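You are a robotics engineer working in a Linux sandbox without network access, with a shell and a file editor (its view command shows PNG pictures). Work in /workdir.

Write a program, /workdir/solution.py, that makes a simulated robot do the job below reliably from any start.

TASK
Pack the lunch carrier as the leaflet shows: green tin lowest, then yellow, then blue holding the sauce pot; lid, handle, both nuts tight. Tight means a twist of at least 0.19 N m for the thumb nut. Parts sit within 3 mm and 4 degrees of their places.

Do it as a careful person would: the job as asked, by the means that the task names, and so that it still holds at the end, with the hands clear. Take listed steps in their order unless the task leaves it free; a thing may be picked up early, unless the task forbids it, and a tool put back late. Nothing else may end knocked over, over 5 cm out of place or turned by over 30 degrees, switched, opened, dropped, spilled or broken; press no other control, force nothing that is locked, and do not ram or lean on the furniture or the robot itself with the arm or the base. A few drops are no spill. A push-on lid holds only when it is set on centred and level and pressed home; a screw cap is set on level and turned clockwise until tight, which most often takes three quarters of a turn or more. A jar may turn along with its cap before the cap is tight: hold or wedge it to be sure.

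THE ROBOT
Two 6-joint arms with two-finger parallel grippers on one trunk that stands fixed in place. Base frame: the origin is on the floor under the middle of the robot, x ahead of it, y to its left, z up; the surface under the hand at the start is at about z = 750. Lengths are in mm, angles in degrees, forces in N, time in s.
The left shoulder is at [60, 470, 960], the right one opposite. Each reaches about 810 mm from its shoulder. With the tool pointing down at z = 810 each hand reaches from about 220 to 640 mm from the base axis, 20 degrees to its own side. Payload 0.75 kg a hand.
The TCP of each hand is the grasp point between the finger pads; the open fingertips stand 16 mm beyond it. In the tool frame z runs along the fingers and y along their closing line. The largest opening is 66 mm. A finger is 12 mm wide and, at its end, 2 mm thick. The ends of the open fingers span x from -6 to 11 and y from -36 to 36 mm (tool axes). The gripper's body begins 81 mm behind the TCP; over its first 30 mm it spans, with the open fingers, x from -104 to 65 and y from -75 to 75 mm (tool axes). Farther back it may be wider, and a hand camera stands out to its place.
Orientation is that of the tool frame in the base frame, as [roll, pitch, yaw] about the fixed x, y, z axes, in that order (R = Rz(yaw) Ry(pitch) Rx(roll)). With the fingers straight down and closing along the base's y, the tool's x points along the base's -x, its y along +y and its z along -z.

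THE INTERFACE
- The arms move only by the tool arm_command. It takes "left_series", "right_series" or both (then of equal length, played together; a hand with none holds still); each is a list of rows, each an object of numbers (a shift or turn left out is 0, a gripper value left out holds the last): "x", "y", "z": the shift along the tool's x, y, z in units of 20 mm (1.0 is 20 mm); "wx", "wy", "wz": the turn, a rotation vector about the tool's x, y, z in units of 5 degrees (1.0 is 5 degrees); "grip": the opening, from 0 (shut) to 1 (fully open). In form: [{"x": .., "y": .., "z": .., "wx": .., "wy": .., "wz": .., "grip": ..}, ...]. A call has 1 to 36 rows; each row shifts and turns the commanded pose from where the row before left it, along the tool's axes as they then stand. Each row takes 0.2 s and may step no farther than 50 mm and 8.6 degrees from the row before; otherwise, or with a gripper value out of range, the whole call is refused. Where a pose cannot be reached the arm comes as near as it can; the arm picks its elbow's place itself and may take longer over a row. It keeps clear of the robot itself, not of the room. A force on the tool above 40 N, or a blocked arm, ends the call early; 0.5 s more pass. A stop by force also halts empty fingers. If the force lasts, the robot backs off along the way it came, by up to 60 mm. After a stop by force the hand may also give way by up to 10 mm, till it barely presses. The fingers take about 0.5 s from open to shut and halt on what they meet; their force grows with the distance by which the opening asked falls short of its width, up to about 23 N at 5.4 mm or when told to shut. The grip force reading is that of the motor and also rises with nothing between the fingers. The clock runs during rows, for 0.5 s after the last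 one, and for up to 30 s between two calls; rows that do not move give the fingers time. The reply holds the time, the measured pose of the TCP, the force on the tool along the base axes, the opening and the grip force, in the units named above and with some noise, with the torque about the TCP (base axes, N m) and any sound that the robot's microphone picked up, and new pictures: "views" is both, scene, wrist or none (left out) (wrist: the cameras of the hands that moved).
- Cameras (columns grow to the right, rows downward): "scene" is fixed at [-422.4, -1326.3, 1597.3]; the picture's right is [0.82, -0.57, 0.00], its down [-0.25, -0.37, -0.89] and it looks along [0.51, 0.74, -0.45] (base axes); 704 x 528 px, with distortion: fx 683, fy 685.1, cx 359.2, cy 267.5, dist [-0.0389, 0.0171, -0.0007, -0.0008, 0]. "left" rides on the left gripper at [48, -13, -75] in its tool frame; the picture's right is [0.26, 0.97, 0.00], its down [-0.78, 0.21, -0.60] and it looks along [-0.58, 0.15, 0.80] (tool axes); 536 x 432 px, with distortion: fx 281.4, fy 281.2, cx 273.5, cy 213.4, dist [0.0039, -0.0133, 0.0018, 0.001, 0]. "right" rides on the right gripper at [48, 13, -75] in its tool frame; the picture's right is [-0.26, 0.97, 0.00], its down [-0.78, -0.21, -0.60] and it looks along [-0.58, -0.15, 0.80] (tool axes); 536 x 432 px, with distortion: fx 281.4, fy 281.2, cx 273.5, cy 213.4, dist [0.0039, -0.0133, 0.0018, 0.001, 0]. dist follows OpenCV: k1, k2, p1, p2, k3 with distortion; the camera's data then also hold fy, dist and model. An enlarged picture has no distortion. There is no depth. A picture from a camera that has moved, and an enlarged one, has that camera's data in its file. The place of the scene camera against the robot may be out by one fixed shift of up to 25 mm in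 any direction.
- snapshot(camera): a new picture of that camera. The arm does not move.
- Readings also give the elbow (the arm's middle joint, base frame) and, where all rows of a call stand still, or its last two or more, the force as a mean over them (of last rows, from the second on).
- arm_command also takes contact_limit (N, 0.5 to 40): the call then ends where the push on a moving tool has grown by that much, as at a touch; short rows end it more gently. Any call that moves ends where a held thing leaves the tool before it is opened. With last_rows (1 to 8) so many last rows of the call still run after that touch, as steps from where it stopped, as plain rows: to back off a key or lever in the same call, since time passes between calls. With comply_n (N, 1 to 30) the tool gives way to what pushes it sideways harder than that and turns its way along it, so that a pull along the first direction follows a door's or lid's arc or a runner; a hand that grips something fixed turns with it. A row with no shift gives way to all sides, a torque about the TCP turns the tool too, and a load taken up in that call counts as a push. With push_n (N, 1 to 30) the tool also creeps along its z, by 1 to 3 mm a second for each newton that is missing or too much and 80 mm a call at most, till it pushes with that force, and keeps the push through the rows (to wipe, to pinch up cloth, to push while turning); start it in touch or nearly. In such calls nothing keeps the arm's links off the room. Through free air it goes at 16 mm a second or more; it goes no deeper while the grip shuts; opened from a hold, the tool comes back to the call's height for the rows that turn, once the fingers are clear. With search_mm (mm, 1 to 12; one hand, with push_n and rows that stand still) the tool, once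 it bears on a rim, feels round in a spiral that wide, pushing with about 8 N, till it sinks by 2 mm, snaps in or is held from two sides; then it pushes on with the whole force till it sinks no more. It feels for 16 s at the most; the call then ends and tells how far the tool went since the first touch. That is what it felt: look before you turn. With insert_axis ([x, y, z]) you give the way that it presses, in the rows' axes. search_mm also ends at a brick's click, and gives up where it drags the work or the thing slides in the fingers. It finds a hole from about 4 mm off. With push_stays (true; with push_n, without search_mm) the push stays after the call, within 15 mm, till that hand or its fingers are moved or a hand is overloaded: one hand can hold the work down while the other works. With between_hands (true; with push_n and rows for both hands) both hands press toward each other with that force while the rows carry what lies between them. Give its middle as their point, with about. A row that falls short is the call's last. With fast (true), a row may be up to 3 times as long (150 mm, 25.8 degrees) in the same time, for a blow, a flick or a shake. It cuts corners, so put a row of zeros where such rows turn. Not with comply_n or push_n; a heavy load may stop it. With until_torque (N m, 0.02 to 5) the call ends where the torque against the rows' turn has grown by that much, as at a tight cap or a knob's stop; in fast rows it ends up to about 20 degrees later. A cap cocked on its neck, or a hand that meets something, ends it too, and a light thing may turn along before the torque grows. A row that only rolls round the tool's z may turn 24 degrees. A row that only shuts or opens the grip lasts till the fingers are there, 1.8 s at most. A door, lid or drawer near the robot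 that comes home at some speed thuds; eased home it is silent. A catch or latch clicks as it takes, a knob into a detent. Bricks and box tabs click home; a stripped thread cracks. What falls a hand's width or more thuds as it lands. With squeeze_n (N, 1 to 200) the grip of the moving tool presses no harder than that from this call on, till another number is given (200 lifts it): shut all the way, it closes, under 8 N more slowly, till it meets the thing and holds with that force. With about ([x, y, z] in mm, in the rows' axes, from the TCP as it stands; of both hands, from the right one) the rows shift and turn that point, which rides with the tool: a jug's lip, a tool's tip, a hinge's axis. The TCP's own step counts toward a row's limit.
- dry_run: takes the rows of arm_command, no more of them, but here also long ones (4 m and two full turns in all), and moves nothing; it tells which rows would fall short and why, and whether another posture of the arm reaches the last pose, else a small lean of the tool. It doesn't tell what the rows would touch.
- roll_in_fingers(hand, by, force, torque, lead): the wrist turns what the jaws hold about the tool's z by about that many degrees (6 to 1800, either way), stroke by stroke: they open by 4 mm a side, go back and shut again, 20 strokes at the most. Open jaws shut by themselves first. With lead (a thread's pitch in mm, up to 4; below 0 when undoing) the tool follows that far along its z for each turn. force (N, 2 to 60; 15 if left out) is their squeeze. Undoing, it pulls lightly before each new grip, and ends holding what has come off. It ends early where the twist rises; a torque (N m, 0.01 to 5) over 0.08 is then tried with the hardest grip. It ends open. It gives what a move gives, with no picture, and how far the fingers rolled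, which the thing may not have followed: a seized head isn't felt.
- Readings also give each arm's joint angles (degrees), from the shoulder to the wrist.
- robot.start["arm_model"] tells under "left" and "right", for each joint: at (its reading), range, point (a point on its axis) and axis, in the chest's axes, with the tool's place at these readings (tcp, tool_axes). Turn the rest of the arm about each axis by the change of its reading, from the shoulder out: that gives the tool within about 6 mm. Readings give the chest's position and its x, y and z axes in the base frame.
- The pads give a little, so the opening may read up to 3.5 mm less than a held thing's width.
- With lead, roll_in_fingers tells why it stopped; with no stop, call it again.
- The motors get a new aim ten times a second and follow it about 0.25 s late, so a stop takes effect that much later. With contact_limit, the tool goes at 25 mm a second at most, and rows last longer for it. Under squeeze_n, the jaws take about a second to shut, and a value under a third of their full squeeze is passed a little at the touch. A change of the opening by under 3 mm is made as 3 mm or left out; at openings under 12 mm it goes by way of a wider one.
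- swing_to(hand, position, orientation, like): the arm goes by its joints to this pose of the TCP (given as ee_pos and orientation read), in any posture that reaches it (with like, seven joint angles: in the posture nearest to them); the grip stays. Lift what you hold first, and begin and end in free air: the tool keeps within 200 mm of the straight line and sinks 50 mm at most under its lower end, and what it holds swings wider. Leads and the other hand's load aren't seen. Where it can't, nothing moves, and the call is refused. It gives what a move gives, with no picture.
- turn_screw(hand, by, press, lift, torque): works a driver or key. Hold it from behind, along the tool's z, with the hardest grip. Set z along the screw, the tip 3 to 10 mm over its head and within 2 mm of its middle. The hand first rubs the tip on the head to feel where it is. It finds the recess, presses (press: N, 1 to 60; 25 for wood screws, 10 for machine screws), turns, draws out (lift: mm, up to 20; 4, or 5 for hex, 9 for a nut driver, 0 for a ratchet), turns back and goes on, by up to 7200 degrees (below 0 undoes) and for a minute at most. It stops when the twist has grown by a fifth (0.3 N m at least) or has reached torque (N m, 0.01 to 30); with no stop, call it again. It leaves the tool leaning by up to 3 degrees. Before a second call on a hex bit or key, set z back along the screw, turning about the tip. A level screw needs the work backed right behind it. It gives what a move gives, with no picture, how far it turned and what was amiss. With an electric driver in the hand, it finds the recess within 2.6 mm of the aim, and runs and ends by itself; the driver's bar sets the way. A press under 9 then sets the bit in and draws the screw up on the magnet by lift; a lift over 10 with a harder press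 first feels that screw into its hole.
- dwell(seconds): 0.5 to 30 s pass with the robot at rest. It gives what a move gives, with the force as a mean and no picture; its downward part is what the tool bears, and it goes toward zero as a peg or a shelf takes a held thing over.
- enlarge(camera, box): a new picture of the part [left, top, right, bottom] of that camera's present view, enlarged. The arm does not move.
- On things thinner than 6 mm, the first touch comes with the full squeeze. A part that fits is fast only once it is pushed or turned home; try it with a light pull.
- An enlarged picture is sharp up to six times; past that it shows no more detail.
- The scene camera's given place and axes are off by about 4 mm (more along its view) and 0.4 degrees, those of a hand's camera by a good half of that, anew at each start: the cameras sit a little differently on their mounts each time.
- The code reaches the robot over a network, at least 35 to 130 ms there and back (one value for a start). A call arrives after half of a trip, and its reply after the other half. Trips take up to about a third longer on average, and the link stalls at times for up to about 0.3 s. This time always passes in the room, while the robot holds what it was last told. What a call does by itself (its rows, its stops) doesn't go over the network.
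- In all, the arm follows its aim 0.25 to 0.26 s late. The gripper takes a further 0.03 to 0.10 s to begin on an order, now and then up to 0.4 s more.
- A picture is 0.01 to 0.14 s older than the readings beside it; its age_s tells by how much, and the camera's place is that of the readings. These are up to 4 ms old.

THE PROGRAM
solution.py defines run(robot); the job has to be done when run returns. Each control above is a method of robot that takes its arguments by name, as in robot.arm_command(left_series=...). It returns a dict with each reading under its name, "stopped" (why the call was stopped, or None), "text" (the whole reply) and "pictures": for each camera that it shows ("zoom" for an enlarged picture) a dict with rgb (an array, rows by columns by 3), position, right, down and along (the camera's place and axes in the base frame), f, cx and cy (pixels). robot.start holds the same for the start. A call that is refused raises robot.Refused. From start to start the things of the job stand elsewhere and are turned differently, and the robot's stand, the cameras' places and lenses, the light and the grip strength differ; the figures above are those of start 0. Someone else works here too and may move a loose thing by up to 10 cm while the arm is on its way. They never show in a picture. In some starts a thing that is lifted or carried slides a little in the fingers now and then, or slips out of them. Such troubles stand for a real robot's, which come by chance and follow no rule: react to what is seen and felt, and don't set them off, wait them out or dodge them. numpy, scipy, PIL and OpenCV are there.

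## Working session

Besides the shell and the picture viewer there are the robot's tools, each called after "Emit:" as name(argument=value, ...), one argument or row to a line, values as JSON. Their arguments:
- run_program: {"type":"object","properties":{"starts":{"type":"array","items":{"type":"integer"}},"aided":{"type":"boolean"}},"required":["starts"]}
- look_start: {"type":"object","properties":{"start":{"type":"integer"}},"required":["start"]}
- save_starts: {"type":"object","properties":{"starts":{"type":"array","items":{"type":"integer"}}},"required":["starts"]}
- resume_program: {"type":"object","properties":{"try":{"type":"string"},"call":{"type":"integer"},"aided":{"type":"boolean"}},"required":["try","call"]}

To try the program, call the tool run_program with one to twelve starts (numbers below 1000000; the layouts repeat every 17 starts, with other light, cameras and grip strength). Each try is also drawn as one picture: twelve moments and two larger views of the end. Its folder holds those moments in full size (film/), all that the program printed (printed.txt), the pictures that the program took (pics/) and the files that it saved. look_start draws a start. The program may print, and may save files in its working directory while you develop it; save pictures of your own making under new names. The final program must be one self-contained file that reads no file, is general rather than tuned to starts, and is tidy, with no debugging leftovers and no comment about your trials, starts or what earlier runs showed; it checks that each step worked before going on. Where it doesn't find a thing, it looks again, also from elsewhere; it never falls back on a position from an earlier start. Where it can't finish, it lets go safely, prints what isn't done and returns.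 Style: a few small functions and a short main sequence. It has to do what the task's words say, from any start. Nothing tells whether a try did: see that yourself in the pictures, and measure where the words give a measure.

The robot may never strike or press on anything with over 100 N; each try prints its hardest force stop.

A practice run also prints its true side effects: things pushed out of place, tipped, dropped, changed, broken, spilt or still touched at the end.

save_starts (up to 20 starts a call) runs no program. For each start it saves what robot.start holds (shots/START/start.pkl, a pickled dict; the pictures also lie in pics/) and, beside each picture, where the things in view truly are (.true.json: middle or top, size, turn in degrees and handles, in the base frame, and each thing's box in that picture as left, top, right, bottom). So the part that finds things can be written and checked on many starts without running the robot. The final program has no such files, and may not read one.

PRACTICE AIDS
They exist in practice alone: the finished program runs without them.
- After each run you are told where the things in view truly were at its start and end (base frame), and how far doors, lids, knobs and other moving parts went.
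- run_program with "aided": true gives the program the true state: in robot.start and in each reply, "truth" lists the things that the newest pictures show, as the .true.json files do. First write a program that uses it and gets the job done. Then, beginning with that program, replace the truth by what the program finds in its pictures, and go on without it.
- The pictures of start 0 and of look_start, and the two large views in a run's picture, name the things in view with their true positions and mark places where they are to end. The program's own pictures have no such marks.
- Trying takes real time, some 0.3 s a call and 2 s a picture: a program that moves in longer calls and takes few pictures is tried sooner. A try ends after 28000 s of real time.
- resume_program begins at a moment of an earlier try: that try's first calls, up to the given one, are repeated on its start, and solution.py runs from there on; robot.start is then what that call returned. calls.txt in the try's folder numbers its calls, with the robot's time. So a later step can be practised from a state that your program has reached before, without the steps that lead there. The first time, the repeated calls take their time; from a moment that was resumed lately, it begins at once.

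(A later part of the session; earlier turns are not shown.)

```bash
cd /workdir && sed -n 44,58p src/d_arm.py; cat src/f_*.py src/g_*.py src/h_*.py
```

```text
        steps = [pose(self.shoulder, s * q[0] * Z), pose(turn=(q[1] + BEND) * Y),
                 pose(UPPER * Z, (q[2] - BEND) * Y), pose(FORE * Z, s * q[3] * Z),
                 pose(turn=q[4] * Y), pose(HAND * Z, s * q[5] * Z)]
        return list(accumulate(steps, np.matmul))

    def solve(self, T):
        """Joint angles for a tool pose; out of reach the arm comes out straight."""
        x, y, z = wrist = T[:3, 3] - HAND * T[:3, 2] - self.shoulder
        elbow = np.arccos(min(1, (wrist @ wrist - UPPER ** 2 - FORE ** 2) / (2 * UPPER * FORE)))
        lean = np.arctan2(np.hypot(x, y), z)
        lean -= np.arctan2(FORE * np.sin(elbow), UPPER + FORE * np.cos(elbow))
        yaw, lean, elbow = np.degrees([np.arctan2(y, x), lean, elbow])
        R = (pose(turn=yaw * Z) @ pose(turn=(lean + elbow) * Y)).T @ T
        a, b, c = np.degrees(np.arctan2([R[1, 2], np.hypot(*R[:2, 2]), R[2, 1]],
                                        [R[0, 2], R[2, 2], -R[2, 0]]))
# ---------------------------------------------------------------- the workplace as a whole

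CLEAR = 18  # kept from everything on the way
SPARE = 4  # kept from other things by the fingers at work
LIFT = 50  # from where the hand takes a last look and comes straight down
REST = np.array([5, -12, 100, 0, 75, 0])


class Lost(Trouble):
    """A thing is not where it should be."""

    def __init__(self, thing):
        super().__init__(f"lost the {thing.name}")
        self.thing = thing


class Thing:
    def __init__(self, name, shape, hue=None):
        self.name, self.shape, self.hue = name, shape, hue
        self.local, self.holder, self.flat, self.sights = None, None, False, 0
        self.turned = 0  # of a nut, down its thread

    @property
    def where(self):
        return self.holder.where @ self.local if self.holder else self.local


class World:
    def __init__(self, robot):
        self.robot, self.belief, self.dice = robot, Belief(), np.random.default_rng(0)
        self.arms = left, right = [Arm(robot, side, self.belief) for side in ("left", "right")]
        left.other, right.other = right, left
        self.board, self.frame = Thing("board", BOARD), Thing("frame", FRAME)
        self.parts = [Thing("green tin", TIN, 135), Thing("yellow tin", TIN, 45),
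                      Thing("blue tin", TIN, 215), Thing("sauce pot", POT, 0), Thing("lid", LID),
                      Thing("handle", HANDLE), Thing("nut", NUT, 42), Thing("nut", NUT, 42)]
        self.things, self.site = [self.frame, *self.parts], None

    def put(self, thing, T, holder=None, doubt=(15,) * 6):
        """From now on the thing is about at T, and rides with its holder."""
        thing.local = self.belief.near(inv(holder.where()) @ T if holder else T, doubt)
        thing.holder, thing.flat, thing.sights = holder, False, 0

    def missing(self, shape=None):
        return [t for t in self.things if not t.local and shape in (None, t.shape)]

    def loose(self):
        return [thing for thing in self.things if thing.local and not thing.holder]

    def stacked(self):
        return [thing for thing in self.parts if isinstance(thing.holder, Thing)]

    def base(self, part):
        """What a part is fitted to."""
        return self.parts[2] if part.shape is POT else self.frame

    def hollow(self, thing):
        """What does not hide a thing, though it may be all round it."""
        return [self.base(thing)] if thing and thing.shape is POT else []

    @contextmanager
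    def imagining(self, gone):
        """Plan for a while as if some things were not there."""
        things, self.things = self.things, [t for t in self.things if t not in gone]
        yield
        self.things = things

    def nearer_arm(self, point):
        return min(self.arms, key=lambda arm: norm(apply(arm.seat(), arm.shoulder) - point))

    def board_pose(self):
        return self.board.where() if self.board.local else pose((440, 0, BOARD_TOP))

    def bodies(self, *without):
        """The shapes and poses of all things and arms but the given ones."""
        known = [t for t in self.things if t.local and t not in without]
        arms = [arm.bodies(arm.q, arm.width)[:2] for arm in self.arms if arm not in without]
        return sum(arms, [(thing.shape, thing.where()) for thing in known])

    def cloud(self, *without):
        skins = [apply(T, shape.skin) for shape, T in self.bodies(*without)]
        return np.vstack([np.zeros((0, 3)), *skins])

    def clearance(self, bodies, cloud, fingertips=True):
        """How far bodies are from a cloud, the table, the trunk and what is behind the board."""
        points = np.vstack([apply(T, shape.skin) for shape, T in bodies])
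        points = points[fingertips | (norm(points - bodies[0][1][:3, 3], axis=1) > 45)]
        x, y, z = apply(inv(self.board_pose()), points).T
        behind = x - BOARD_HALF[0] - 0.4 * z
        leaflet = np.max([abs(y) - 200, 20 - behind, z - 250], axis=0)
        trunk = np.maximum(points[:, 0] - 205, points[:, 2] - 835)
        room = np.min([z, leaflet, 100 - behind, trunk])
        return min(room, *(shape.gap(T, cloud) for shape, T in bodies))


def sweep(arm, start, end):
    """Joint angles from one posture to another that keep what the hand holds upright."""
    count = int(abs((end - start) / [3, 3, 4, 6, 6, 6]).max()) + 1
    path = list(np.linspace(start, end, count + 1)[1:])
    if arm.load:
        ups = np.linspace(arm.links(start)[5][2, :3], arm.links(end)[5][2, :3], count + 1)[1:]
        for i, up in enumerate(ups):
            *_, wrist, tool = arm.links(path[i])
            path[i] = arm.solve(swung(tool, tool[:3, :3] @ up, Z, wrist[:3, 3]))
    return path


def lifted(arm, q, height):
    """The posture with the hand higher, and drawn in where the arm is too short for that."""
    T = raised(arm.links(q)[5], height)
    wrist = T[:3, 3] - HAND * T[:3, 2] - arm.shoulder
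    T = pose(-unit(wrist) * max(0, norm(wrist) - 602)) @ T
    return np.clip(arm.solve(T), LOWEST, HIGHEST) if height else q


def ways(world, arm, goal):
    """Ever longer lists of postures to go by: rising, crossing over and coming down."""
    for middle in ([], [REST]):
        for height in (0, 90, 130, 170, 220, 280, 340, 400)[4 if world.missing() else 0:]:
            up, down = (lifted(arm, q, max(0, BOARD_TOP + height - arm.links(q)[5][2, 3]))
                        for q in (arm.goal, goal))
            if not (middle and arm.load):
                yield [arm.goal, up, *middle, down, goal]


def route(world, arm, goal):
    """The first clear way to a posture, or else the clearest that will do, or None.

    Right above its two ends, a way may be as narrow as it is at those ends.
    """
    cloud = world.cloud(arm, arm.load)

    def gap(q):
        bodies = arm.bodies(q, arm.width)
        return world.clearance(bodies, cloud), apply(bodies[0][1], [60 * X, -60 * X])[:, :2]

    def margin(q):
        room, place = gap(q)
        return room - min(CLEAR, *(max(r, 2) - 2 + abs(place - p).max() / 6 for r, p in ends))

    ends, best, least = [gap(arm.goal), gap(goal)], None, -6
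    for stops in ways(world, arm, goal):
        path = [q for a, b in zip(stops, stops[1:]) for q in [*sweep(arm, a, b), b] if a is not b]
        smooth = abs(np.diff([arm.goal, *path], axis=0)).max() < 25
        if smooth and abs(np.clip(path, LOWEST, HIGHEST) - path).max() < 2:
            margins = list(takewhile(lambda m: m > least, map(margin, path)))
            if len(margins) == len(path):
                best, least = path, min(margins)
        if least > 0:
            break
    return best


def travel(world, arm, goal):
    path = route(world, arm, goal)
    if path is None:
        raise Trouble(f"no clear way for the {arm.side} arm")
    arm.follow(path)


def park(world, arm):
    """Take an arm out of the way, after the other one if that bars its own way."""
    if abs(arm.goal - REST).max() > 3:
        path = route(world, arm, REST)
        if path:
            return arm.follow(path)
        travel(world, arm.other, REST)
        travel(world, arm, REST)


# ------------------------------------------------------------------------------- looking


def face(world, arm, centre, subjects, heights, distances, merit=lambda q, eye: 0):
    """Bring a hand's camera to where it sees much of the subjects (thing and pose) at a centre.

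    heights is the range of angles above the table; merit may favour some postures or places.
    """
    cloud, bodies = world.cloud(arm), world.bodies(arm, *(thing for thing, _ in subjects))
    cloud = np.r_[cloud, cloud[cloud[:, 2] > BOARD_TOP + 200] - 120 * Z]  # a hand may come down
    subjects, choices = [(thing.shape, T) for thing, T in subjects], []
    low, high = np.transpose([(0, 360), heights, (0, 360), distances])
    for bearing, height, roll, distance in world.dice.uniform(low, high, (3000, 4)):
        camera = pose(centre, bearing * Z) @ pose(turn=(90 + height) * Y)
        camera = camera @ pose(-distance * Z, roll * Z)
        q = arm.joints(camera @ inv(arm.gaze))
        if q is None or q[2] < 32 or q[4] < 25 or world.clearance(arm.bodies(q, OPEN), cloud) < 40:
            continue
        others = bodies + arm.bodies(q, OPEN)[:1]
        shows = sum(np.log(share_in_view(camera, s, others, subjects) + 0.01) for s in subjects)
        choices.append((shows + merit(q, camera[:3, 3]) - abs(q - arm.goal).max() / 500, q))
        if len(choices) == 70:
            break
    for _, q in sorted(choices, key=lambda choice: -choice[0])[:8]:
        path = route(world, arm, q)
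        if path:
            arm.follow(path + [q])
            return arm.grip(OPEN)
    raise Trouble(f"the {arm.side} hand finds no place to look from")


def snap(world, arm, thing=None, T=None, margin=0):
    """A picture from a hand: the whole view, or enlarged on the thing if it were at T."""
    lens = world.robot.start["pictures"][arm.side]
    size = np.array(lens["rgb"].shape[1::-1])
    corner, zoom = np.zeros(2), 1
    if thing:
        local = apply(inv(arm.where() @ arm.mount) @ T, thing.shape.skin)
        scale = lens["f"] / np.maximum(local[:, 2:], 30)
        pixels = np.clip((lens["cx"], lens["cy"]) + scale * local[:, :2], 0, size)
        zoom = np.clip((size / (np.ptp(pixels, axis=0) + 2 * margin * scale.mean())).min(), 1, 6)
        corner = np.clip((pixels.min(0) + pixels.max(0) - size / zoom) / 2, 0, size - size / zoom)
    box = np.round([*corner, *(corner + size / zoom)]).tolist()
    picture = world.robot.enlarge(camera=arm.side, box=box)["pictures"]["zoom"]
    return View(picture, arm.camera(picture), world.bodies(thing, *world.hollow(thing)))


def note(world, arm, thing, view, fit):
    """Take in a sighting, as of a thing that has moved if it does not agree with those before."""
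    if not (thing.local and world.belief.accept(*view.misfit(thing, fit))):
        world.put(thing, fit.T, thing.holder)
        world.belief.accept(*view.misfit(thing, fit))
    if not thing.holder and not thing.flat:
        where = thing.where
        thing.flat = world.belief.accept(
            lambda: (where()[2, [0, 1, 3]] - (0, 0, BOARD_TOP)) / (0.001, 0.001, 0.15),
            where.index, surprise=25)
    thing.sights += 1
    arm.sights += 1
    return True


def look(world, arm, thing, reach=12):
    """Look for a thing within some mm of where it should be; tells whether it was seen."""
    view, shape = snap(world, arm, thing, thing.where(), reach), thing.shape
    turns = [0 * Z, *(degrees * axis for degrees in (-5, 5) for axis in (X, Y, Z))]
    poses = [thing.where() @ pose(shape.middle, turn) @ pose(-shape.middle) for turn in turns]
    fit = view.find(shape, poses, reach, 2)
    return bool(fit) and note(world, arm, thing, view, fit)


def measure(world, arm, things):
    """Look at things anew from two sides at least, until their sightings agree."""
    centre, sides = apply(things[0].where(), things[0].shape.middle), []
    heights = (42, 65) if world.hollow(things[0]) else (20, 55)
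    for thing in things:
        world.put(thing, thing.where(), thing.holder)
        if thing.holder is arm.other and thing.shape.small:
            look(world, arm.other, thing)

    def apart(_, eye):
        side = unit((eye - centre) * (1, 1, 0))
        shut_in = arm.sign * side[1] > -0.3  # behind the other arm
        return 2.5 * min([0.85] + [norm(np.cross(side, s)) for s in sides[-2:]]) - 20 * shut_in

    for _ in range(5):
        subjects = [(thing, thing.where()) for thing in things]
        face(world, arm, centre - 20 * Z, subjects, heights, (240, 360), apart)
        sides.append(unit(((arm.where() @ arm.gaze)[:3, 3] - centre) * (1, 1, 0)))
        if all([look(world, arm, t) for t in things]) and all(t.sights > 1 for t in things):
            return
        arm.other.check_load()
    for thing in things:
        if thing.sights < 2:
            raise Lost(thing)


def review(world, things):
    """See that things still lie where they were."""
    things = sorted(things, key=lambda thing: thing.where()[1, 3])
    while things:
        group = [t for t in things if t.where()[1, 3] - things[0].where()[1, 3] < 200]
        things, centre = things[len(group):], np.mean([t.where()[:3, 3] for t in group], 0)
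        arm = world.nearer_arm(centre)
        park(world, arm.other)
        for _ in range(2):
            if group:
                face(world, arm, centre, [(t, t.where()) for t in group], (50, 90), (340, 430))
                group = [thing for thing in group if not look(world, arm, thing)]
        if group:
            raise Lost(group[0])


# ------------------------------------------------------------------------------- finding

MAP_CORNER, MAP_SIZE, MAP_STEP = np.array([130, -680]), (680, 320), 2
SEEN_FROM_ABOVE = {
    TIN: (Shape().circle(51, 42), None), LID: (Shape().circle(52, 8), None),
    FRAME: (Shape().circle(56, 5), None),
    HANDLE: (Shape().slab(oblong(-79, 79, 10), 6, 8).circle(4, 8, 68).circle(4, 8, -68), None),
    POT: (Shape().circle(18, 21), -25), NUT: (Shape().circle(13, 10), 50),
}


def top_view(view, height):
    """The picture as a map of the plane at that height over the board; blank where not seen."""
    y, x = np.indices(MAP_SIZE) * MAP_STEP + MAP_CORNER[::-1, None, None]
    view.T = view.where()
    pixels = view.project(np.dstack([x, y, np.full(MAP_SIZE, BOARD_TOP + height)]))
    inside = ((pixels > 0) & (pixels < view.size - 1)).all(2, keepdims=True)
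    return np.where(inside, sample(view.rgb, pixels), np.nan)


def slide(image, points, values):
    """The mean agreement of a map with values at points, for each place of their origin."""
    template, corner = stencil(points / MAP_STEP, values)
    edges = [(-c, c + n - 1) for c, n in zip(corner[::-1], template.shape)]
    image = np.pad(np.nan_to_num(image).astype(np.float32), [*edges, (0, 0)])
    return cv2.matchTemplate(image, template, cv2.TM_CCORR)


def yellow_oblong(images):
    """The pose at which the board's outline best borders on less yellow surroundings."""
    rises = np.array([np.dstack(slopes_of(image, 3)) for image in images])
    rises /= norm(rises, axis=3, keepdims=True) + 30
    rises = np.nansum(rises, 0) / (np.isfinite(rises).sum(0) + 0.5)
    fits = []
    for yaw in np.arange(-15, 15.1, 0.75):
        turn = pose(turn=yaw * Z)
        points, inward = apply(turn, BOARD.skin), apply(turn, np.cross(Z, BOARD.wires[:, 3:6]))
        _, score, _, place = cv2.minMaxLoc(slide(rises, points[:, :2], inward[:, :2]))
        fits.append((score, yaw, place))
    _, yaw, place = max(fits)
    return pose((*(MAP_CORNER + np.multiply(place, MAP_STEP)), BOARD_TOP), yaw * Z)


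def find_board(views):
    """A second pass leaves out what is much duller than the board, such as the table's edge."""
    images = [np.maximum(top_view(view, 0) @ (0, 1, -0.8), 0) for view in views]
    x, y = ((yellow_oblong(images)[:2, 3] - MAP_CORNER) / MAP_STEP).astype(int)
    middles = [np.r_[0, i[max(y - 150, 0):y + 150, max(x - 40, 0):x + 40].flat] for i in images]
    return yellow_oblong([np.maximum(i, 0.65 * np.nanmedian(m)) for i, m in zip(images, middles)])


def tint(rgb):
    """Hue as the angle of a complex number, and strength of colour as its length."""
    return rgb @ np.exp(2j * np.pi / 3 * np.arange(3)) / (rgb.max(-1) + 20)


def hunches(view, shape):
    """Places in a picture that look like the shape from above, the likeliest first."""
    outline, hue = SEEN_FROM_ABOVE[shape]
    image = top_view(view, outline.skin[0, 2])
    grain, scores = grain_of(image, 1.2), 0
    for yaw in range(0, 180, 5 if shape is HANDLE else 180):
        turn = pose(turn=yaw * Z)[:2, :2].T
        normals = -doubled(outline.wires[:, 3:5] @ turn)
        scores = np.maximum(scores, slide(grain, outline.wires[:, :2] @ turn, normals))
    colour = tint(cv2.GaussianBlur(np.nan_to_num(image), (0, 0), 3))
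    if shape is not TIN:
        like = 0.5 - abs(colour) if hue is None else np.real(colour * np.exp(-1j * np.radians(hue)))
        scores = scores * np.clip(0.4 + 2 * like, 0, 1)
    peaks = np.argwhere((scores == cv2.dilate(scores, np.ones((21, 21)))) & (scores > 0.25))
    return [(scores[y, x], np.r_[MAP_CORNER + MAP_STEP * np.array([x, y]), BOARD_TOP])
            for y, x in sorted(peaks, key=lambda peak: -scores[tuple(peak)])]


def attitudes(shape, place):
    """The ways in which a thing may lie at a place."""
    if shape not in (NUT, POT):
        return [pose(place, yaw * Z) for yaw in range(0, 180, 4)]
    turns = [0 * X, 180 * X, *np.vstack([ring(tilt, 0, count=12) for tilt in (22, 45, 90)])]
    return [pose(place + shape.middle, turn) @ pose(-shape.middle) for turn in turns]


def hue_fits(view, thing, T):
    """Whether the thing's paint has its colour: on the lugs and wall of a tin, else all over."""
    if thing.hue is None:
        return True
    points = np.r_[ring(9, 14), ring(13, 9)] if thing.shape is NUT else ring(12, 23)
    if thing.shape is TIN:
        points = np.r_[ring(7.5, 35, ROD_X), ring(7.5, 35, -ROD_X), ring(52, 15), ring(52, 30)]
    points = apply(T, points)
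    colours = tint(sample(view.rgb, view.project(points)[None])[0].astype(float))
    colour = colours[view.shows(points, [(thing.shape, T)])].sum()
    return abs(np.angle(colour * np.exp(-1j * np.radians(thing.hue)), deg=True)) < 30


def identify(world, arm, wanted, place):
    """Look closely at a place for one of the wanted things, all of one shape."""
    shape = wanted[0].shape
    view = snap(world, arm, wanted[0], pose(place), 20)
    fit = view.find(shape, attitudes(shape, place), 16, 5)
    doubt = 10 + 250 / shape.size + 20 / (1 + arm.sights)
    if fit and abs(apply(fit.T, shape.skin)[:, 2].min() - (BOARD_TOP + TABLE_TOP) / 2) < doubt:
        for thing in wanted:
            if hue_fits(view, thing, fit.T):
                return note(world, arm, thing, view, fit)
    return False


def scan(world, arm, centre, shapes):
    """Look down on a part of the table for missing things of these shapes."""
    face(world, arm, centre, [(world.board, world.board_pose())], (65, 90), (370, 430))
    view = snap(world, arm)
    check_some(world, arm, 1)
    for shape in shapes:
        view.bodies, tries = world.bodies(), 0
        for score, place in hunches(view, shape) if world.missing(shape) else []:
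            beside = abs(apply(inv(world.board_pose()), place)[:2]) - BOARD_HALF
            near = norm(place - centre) < 330 and (beside.max() < 70 or not world.board.local)
            likely = score > (0.3 if shape in (NUT, POT) else 0.45) + 0.03 * tries
            shows = view.shows(place + ring(shape.size / 2, 8)).mean() > 0.8
            if world.missing(shape) and near and likely and shows and tries < 3:
                identify(world, arm, world.missing(shape), place)
                tries += 1
    return view


def search(world, around=None):
    """Scan the board, from ever new places, until all things are found."""
    first = 0 if around is None else apply(inv(world.board_pose()), around)[1]
    for along in [first, *sorted((-330, -120, 120, 330), key=lambda y: abs(y - first))] * 3:
        if not world.missing():
            return
        centre = apply(world.board_pose(), (0, along, 0))
        arm = world.nearer_arm(centre)
        park(world, arm.other)
        scan(world, arm, centre, SEEN_FROM_ABOVE)
    if world.missing():
        raise Trouble("cannot find: " + ", ".join(thing.name for thing in world.missing()))


def check_some(world, arm, count):
    """Look at some of the large known things in view, to learn how the camera truly stands."""
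    camera = arm.where() @ arm.gaze
    ranked = []
    for thing in world.things:
        if thing.local and not thing.shape.small:
            subject = thing.shape, thing.where()
            share = share_in_view(camera, subject, world.bodies(thing))
            ranked.append((share - norm(camera[:3, 3] - subject[1][:3, 3]) / 1500, thing))
    for rank, thing in sorted(ranked, key=lambda item: -item[0])[:count]:
        if rank > 0.45:
            look(world, arm, thing, 12 + 40 / (1 + arm.sights / 3))


def calibrate(world, arm):
    """Look at the things from postures as unlike as can be."""
    large = [thing for thing in world.things if thing.shape in (TIN, LID, FRAME)]
    near = sorted(large, key=lambda thing: norm(thing.where()[:3, 3] - arm.shoulder))[:3]
    visited = [arm.goal]
    for thing in near + near[1::-1]:
        T = thing.where()
        face(world, arm, apply(T, thing.shape.middle), [(thing, T)], (30, 85), (200, 330),
             lambda q, _: min(norm((q - p) / [60, 60, 80, 60, 50, 120]) for p in visited))
        visited.append(arm.goal)
        check_some(world, arm, 2)
    park(world, arm)


def survey(world):
    """Find the board and all things, and learn the errors of both arms."""
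    views = []
    for arm in world.arms:
        park(world, arm)
        arm.realign()
    for arm in world.arms:
        for y in (340, 110):
            centre = apply(world.board_pose(), (0, -y * arm.sign, 0))
            views.append(scan(world, arm, centre, (TIN, FRAME, LID)))
        park(world, arm)
    world.put(world.board, find_board(views))
    search(world)
    for arm in world.arms:
        park(world, arm.other)
        calibrate(world, arm)
    world.put(world.board, find_board(views))
    first, second = world.parts[6:]
    if first.where()[1, 3] > second.where()[1, 3]:
        first.__dict__, second.__dict__ = second.__dict__, first.__dict__
    return True
```

```bash
cd /workdir && cat src/i_*.py src/j_*.py src/l_*.py
```

```text
# ------------------------------------------------------------------------------ planning

ROD_REACH = 556  # from a shoulder, with the hand upright over the end of a rod
BARRED = 100  # a cost that rules a choice out
Hold = namedtuple("Hold", "arm grasp worth place roll", defaults=(0, None, None))


@lru_cache(None)
def grasps(shape, leans=(0, 15, 30, 44)):
    """Tool poses in a thing's own frame, the most upright ones first."""
    if shape is TIN:
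        bearings = [b for b in range(0, 360, 15) if 40 < b % 180 < 140]
        holds = [pose(turn=b * Z) @ pose((51, 0, 35), 90 * Z) for b in bearings]
    elif shape is FRAME:
        holds = [pose((x, 0, 125), yaw * Z) for x in (ROD_X, -ROD_X) for yaw in (90, 70, 110)]
    elif shape is LID:
        holds = [pose((x, 0, z), yaw * Z) for z, yaw in ((14.5, 0), (20, 90)) for x in (66, -66)]
    elif shape is HANDLE:
        holds = [pose(39.5 * Z, sideways * X) @ pose(-3.5 * Z) for sideways in (0, 30, -30)]
    else:
        holds = [pose((11 if shape is NUT else 20) * Z, yaw * Z) for yaw in range(0, 180, 15)]
    return [hold @ pose(turn=flip * Z) @ pose(turn=turn * Y) @ inv(pose(PAD, 180 * X))
            for lean in leans for turn, hold, flip in product({lean, -lean}, holds, (0, 180))]


def opening_for(shape):
    return GRIP_WIDTH[shape] + {NUT: 9, POT: 14}.get(shape, 20)


def room_for(world, arm, shape, tool, height, cloud):
    """The room (mm) left to a hand that comes straight down from a height to a pose."""
    hand, room = hand_shape(round(opening_for(shape))), 12
    for h in np.linspace(height, 0, 2 + int(height / 60)):
        q = arm.joints(raised(tool, h))
        if q is None or room < SPARE:
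            return 0
        bodies = [(hand, raised(tool, h)), (FOREARM, arm.links(q)[2])]
        stretch = (UPPER + FORE) * (1 - np.cos(np.radians(q[2] - BEND) / 2)) / 3
        room = min(room, stretch, world.clearance(bodies, cloud, False), *q - LOWEST, *HIGHEST - q)
    return room


def all_holds(world, thing):
    """The lid and the handle are held best with the fingers closing straight across them."""
    askew = 20 * (thing.shape in (LID, HANDLE))
    return [Hold(arm, grasp, askew * (abs(grasp[1, 1]) - 1))
            for arm in world.arms for grasp in grasps(thing.shape)]


def usable(world, thing, holds, places, height=LIFT, spare=SPARE):
    """Those of the holds that serve with the thing at any of the places, the best first."""
    cloud, found = world.cloud(thing, *world.arms), []
    for (arm, grasp, worth, _, old_roll), T in product(holds, places):
        room = room_for(world, arm, thing.shape, T @ grasp, height, cloud)
        if room >= spare:
            roll = arm.solve(T @ grasp)[5]
            twist = 0 if old_roll is None else abs(roll - old_roll)
            worth -= 40 / room + angle(grasp[:3, 2], -Z) / 15 + (twist / 110) ** 2
            found.append(Hold(arm, grasp, worth, T, roll))
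    return sorted(found, key=lambda hold: -hold.worth)


def standing(thing):
    """The pose by which to take a thing.  A small round one rights itself when it is set down."""
    T = thing.where()
    return swung(T, T[:3, 2], Z, apply(T, thing.shape.middle)) if thing.shape.small else T


def takes(world, thing):
    """The holds by which a thing can be taken from where it lies, the best first."""
    T = standing(thing)
    tilt = (inv(T) @ thing.where())[:3, 2] - Z
    square = [hold for hold in all_holds(world, thing) if abs(hold.grasp[:3, 1] @ tilt) < 0.16]
    return usable(world, thing, square, [T])


def footprint(shape, poses):
    """The centres and radii of circles that cover the shape at each of the poses."""
    along = np.array([0] if shape.small else [0, -66, -44, -22, 22, 44, 66])
    radii = np.where(along == 0, max(shape.skin[:, 1].max(), 15), 15)
    return poses[..., None, :2, 3] + along[:, None] * poses[..., None, :2, 0], radii


def overlap(shape, poses, other, T):
    """At which poses a shape would be too near another for the fingers."""
    (a, radii), (b, other_radii) = footprint(shape, poses), footprint(other, T)
    gaps = norm(a[..., None, :] - b, axis=-1) - radii[:, None] - other_radii
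    return gaps.min((-1, -2)) < 18


@lru_cache(None)
def board_grid(shape):
    yaws = range(0, 360, 360 if shape.small else 15)
    grid = product(range(-88, 89, 8), range(-400, 401, 16), yaws)
    poses = np.array([pose((x, y, 0), yaw * Z) for x, y, yaw in grid])
    centres, radii = footprint(shape, poses)
    return poses[(abs(centres) + 0.6 * radii[:, None] < BOARD_HALF - (8, 25)).all((1, 2))]


def turns_of(shape, T):
    """A round thing may be set down turned any way."""
    return [T @ pose(turn=yaw * Z) for yaw in range(0, 360, 30 if shape.small else 360)]


def spots(world, thing):
    """Poses for a thing all over the board, and how many other things are in the way of each."""
    poses = world.board_pose() @ board_grid(thing.shape)
    if thing is not world.frame:
        poses = poses[~overlap(thing.shape, poses, FRAME, world.frame.where())]
    others = world.bodies(thing, *world.arms, *world.stacked())
    return poses, sum(overlap(thing.shape, poses, *other) for other in others)


def in_the_way(world, thing, T):
    others = [other for other in world.loose() if other is not thing]
    return [other for other in others if overlap(thing.shape, T, other.shape, other.where())]


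def reach(arm, poses):
    return norm(poses[..., :2, 3] - apply(arm.seat(), arm.shoulder)[:2], axis=-1)


def strain(holds, poses):
    """A cost for how far an arm must lean or stretch to hold a thing at each of the poses."""
    costs = np.full(len(poses), np.inf)
    for arm, grasp, *_ in holds:
        wrists = poses[:, :3] @ grasp @ (0, 0, -HAND, 1) + LIFT * Z
        span = norm(wrists - apply(arm.seat(), arm.shoulder), axis=1)
        cost = angle(grasp[:3, 2], -Z) / 40 + np.maximum(span - 560, 0) / 60 + BARRED * (span > 592)
        costs = np.minimum(costs, cost)
    return costs


def detour(thing, poses):
    """A cost for how far a thing has to be carried and turned."""
    T = thing.where()
    turn = 1 - poses[:, :3, 0] @ T[:3, 0]
    return norm(poses[:, :3, 3] - T[:3, 3], axis=1) / 400 + turn / 2


def cheapest(poses, costs):
    """Poses by rising cost, leaving out those very like one given before."""
    costs = np.array(costs, float)
    while costs.min() < BARRED:
        T = poses[costs.argmin()]
        yield T
        costs[norm(apply(T, 60 * X) - poses[:, :3] @ (60, 0, 0, 1), axis=1) < 22] += 0.5
        costs[(poses == T).all((1, 2))] = np.inf


def moves(world, thing, cost, suits=lambda T: True):
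    """Holds that move a thing to spots that suit, cheapest first, each with what lies there."""
    holds = takes(world, thing)
    poses, crowd = spots(world, thing)
    for T in islice(cheapest(poses, cost(poses, crowd) + detour(thing, poses) + strain(holds, poses)), 60):
        blockers, turns = in_the_way(world, thing, T), turns_of(thing.shape, T)
        some = holds[::len(holds) * len(turns) // 500 + 1]
        with world.imagining(blockers):
            found = suits(T) and usable(world, thing, some, turns)
        if found:
            yield found[0], blockers


def rods_in_reach(world, poses, spare):
    ends = [poses @ pose(x * X) for x in (ROD_X, -ROD_X)]
    nearer = np.min([[reach(arm, T) for T in ends] for arm in world.arms], 0)
    return nearer.max(0) < ROD_REACH - spare


# ------------------------------------------------------------------------------ handling


def go_to(world, arm, T):
    q = arm.joints(T)
    if q is None:
        raise Trouble(f"out of the {arm.side} arm's reach")
    travel(world, arm, q)
    arm.check_load()


def trim(arm, miss, across, along):
    """Ease the tool on until it misses by no more than so many mm across and in height.

    miss gives the sideways misses and, last, that in height.  The wrist, which has little
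    friction, makes up for the former, and the shoulder for the latter.
    """
    for attempt in range(20):
        error, patience = miss(arm.q), 1.05 ** attempt
        level = abs(error[-1]) < along * patience
        if level and abs(error[:-1]).max() < across * patience:
            return
        J = np.transpose([(miss(arm.q + joint / 10) - error) * 10 for joint in np.eye(6)])
        step, wrist = DIP * (0 if level else -0.85 * error[-1] / J[-1, 1]), J[:-1, 3:]
        step[3:] = inv(wrist.T @ wrist + 0.1 * np.eye(3)) @ -wrist.T @ (error + J @ step)[:-1]
        arm.ease(np.clip(step, -2, 2))
        arm.check_load()
    raise Trouble(f"the {arm.side} hand does not get to its place")


def come_down(arm, T):
    """Bring the empty fingers down to a pose."""
    arm.glide(raised(T, 20), 6)
    arm.glide(raised(T, 1), 4, learn=0)
    trim(arm, lambda q: apply(arm.tool(q) - T, 10 * Z), 1, 1.3)


def approach(world, thing, hold):
    """Take a last look at a thing and bring the open fingers down round it."""
    arm, planned = hold.arm, standing(thing) @ hold.grasp
    arm.grip(opening_for(thing.shape))
    go_to(world, arm, raised(planned, LIFT))
    if not look(world, arm, thing):
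        raise Lost(thing)
    tool = standing(thing) @ hold.grasp
    if norm(six(inv(planned) @ tool)) > 8:
        raise Trouble(f"the {thing.name} has moved")
    come_down(arm, tool)
    return tool


def pick(world, thing, hold):
    """Grip a thing and lift it."""
    arm = hold.arm
    park(world, arm.other)
    tool = approach(world, thing, hold)
    arm.grip(0)
    arm.load = thing
    world.put(thing, thing.where(), arm)
    arm.check_load()
    arm.glide(raised(tool, 25))
    arm.glide(raised(tool, LIFT))
    arm.check_load()


def release(world, arm, thing, holder=None):
    arm.load = None
    world.put(thing, thing.where(), holder)
    arm.grip(opening_for(thing.shape))


def set_down(world, arm, tool):
    """Bring the tool to a pose at which its load stands on the board, and let go."""
    thing = arm.load
    go_to(world, arm, raised(tool, LIFT))
    arm.glide(raised(tool, 15))
    arm.glide(raised(tool, -1), 3, learn=0)
    arm.check_load()
    release(world, arm, thing)
    arm.glide(raised(tool, LIFT), 8)
    T = thing.where()
    T = swung(T, T[:3, 2], Z, apply(T, thing.shape.middle))
    world.put(thing, raised(T, BOARD_TOP - T[2, 3]))
    if not look(world, arm, thing):
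        raise Lost(thing)


def shift(world, thing, choices, wanted=()):
    """Make the first of some moves that can be made, or first move away what lies in its way.

    wanted lists the places that are being cleared.  Tells whether anything has been moved.
    """
    def elsewhere(poses, crowd):
        taken = [overlap(blocker.shape, poses, *place) for place in [*places, (FRAME, world.site)]]
        return BARRED * sum(taken) + (BARRED if wanted else 2) * crowd

    for hold, blockers in islice(choices, 8):
        if not blockers:
            review(world, [t for t in world.loose() if norm((t.where() - hold.place)[:2, 3]) < 200])
            pick(world, thing, hold)
            set_down(world, hold.arm, hold.place @ hold.grasp)
            return True
        blocker, places = blockers[0], [*wanted, (thing.shape, hold.place)]
        if shift(world, blocker, moves(world, blocker, elsewhere), places):
            return True
    return False


# ---------------------------------------------------------------- when something goes wrong


def put_aside(world, arm):
    """Set what a hand holds down at the nearest free spot."""
    thing = arm.load
    poses, crowd = spots(world, thing)
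    hold = Hold(arm, inv(thing.local()), roll=arm.q[5])
    for T in islice(cheapest(poses, BARRED * crowd + detour(thing, poses)), 300):
        for move in usable(world, thing, [hold], turns_of(thing.shape, T)):
            return set_down(world, arm, move.place @ move.grasp)
    raise Trouble(f"no room to set down the {thing.name}")


def back_off(world, arm):
    """Open a hand that holds no load, and lift it clear of the rods and of what is round it."""
    if not arm.load and arm.opening == 0:
        arm.grip(min(OPEN, arm.width + 12))
    height = LIFT
    if arm.load and norm((arm.load.where() - world.frame.where())[:2, 3]) < 100:
        height = BOARD_TOP + ROD_TOP + HOVER - arm.load.where()[2, 3]
    if arm.opening != OPEN and arm.reading[2, 3] < BOARD_TOP + 230:
        arm.follow([lifted(arm, arm.goal, h) for h in np.arange(4, max(height, 5), 4)])


def find_carrier(world):
    """Find the frame again by the uppermost large part on it."""
    top = [part for part in world.stacked() if not part.shape.small][-1]
    T = top.where()
    for arm in world.arms * 2:
        park(world, arm.other)
        face(world, arm, T[:3, 3], [(top, T)], (45, 80), (300, 360))
        view = snap(world, arm, top, T, 60)
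        view.bodies = world.bodies(*world.things)
        fit = view.find(top.shape, [T @ pose(turn=a * Z) for a in range(-60, 61, 4)], 100, 5)
        if fit:
            world.put(world.frame, fit.T @ inv(top.local()))
            return measure(world, arm, [top, world.frame])
    raise Trouble("cannot find the carrier")


def find_again(world, thing):
    """Look for a lost thing: on the frame, if it may have fallen there, and then on the board."""
    if world.stacked() and thing in (world.frame, *world.stacked()):
        return find_carrier(world)
    place = thing.where()[:3, 3]
    if thing.holder and thing in world.parts and norm(place - world.frame.where()[:3, 3]) < 250:
        world.put(thing, world.base(thing).where() @ seats(world, thing)[0], world.base(thing))
        with suppress(Trouble):
            return review(world, [thing])
    thing.local = thing.holder = None
    return search(world, place)


def recover(world, trouble):
    """Get the hands free and clear, and find again what was lost."""
    lost = trouble.thing if isinstance(trouble, Lost) and trouble.thing.local else None
    for arm in world.arms:
        if arm.load and not arm.holds_load():
            arm.load = None
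        back_off(world, arm)
    for thing in world.things:
        if thing.holder in world.arms and thing.holder.load:
            park(world, thing.holder.other)
            put_aside(world, thing.holder)
        elif thing.holder in world.arms:
            find_again(world, thing)
    if lost and (lost in world.loose() or lost in world.stacked()):
        find_again(world, lost)
    search(world)


def persist(world, step, *arguments):
    """Repeat a step until it tells that it is done, recovering from what goes wrong."""
    trouble = None
    for _ in range(10):
        try:
            if trouble:
                recover(world, trouble)
            trouble = None
            if step(world, *arguments):
                return True
        except (Trouble, world.robot.Refused) as error:
            trouble = error
            print(error)
    return False


def withdraw(world):
    for arm in world.arms:
        park(world, arm)
    return True


def run(robot):
    world = World(robot)
    *parts, first, second = world.parts
    steps = [("find the parts", survey), ("choose a place for the frame", choose_site),
             *((f"lay the {part.name} ready", prepare, part) for part in world.parts[3:]),
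             *((f"put on the {part.name}", fit_part, part) for part in parts),
             ("put on the first nut", fit_part, first), ("run it down", run_down, first),
             ("put on the second nut", fit_part, second), ("run it down", run_down, second),
             ("tighten the second nut", tighten, second), ("tighten the first nut", tighten, first)]
    while steps and persist(world, *steps[0][1:]):
        steps.pop(0)
    if steps:
        print("Not done: " + "; ".join(name for name, *_ in steps))
        with suppress(Trouble):
            recover(world, None)
    persist(world, withdraw)
```

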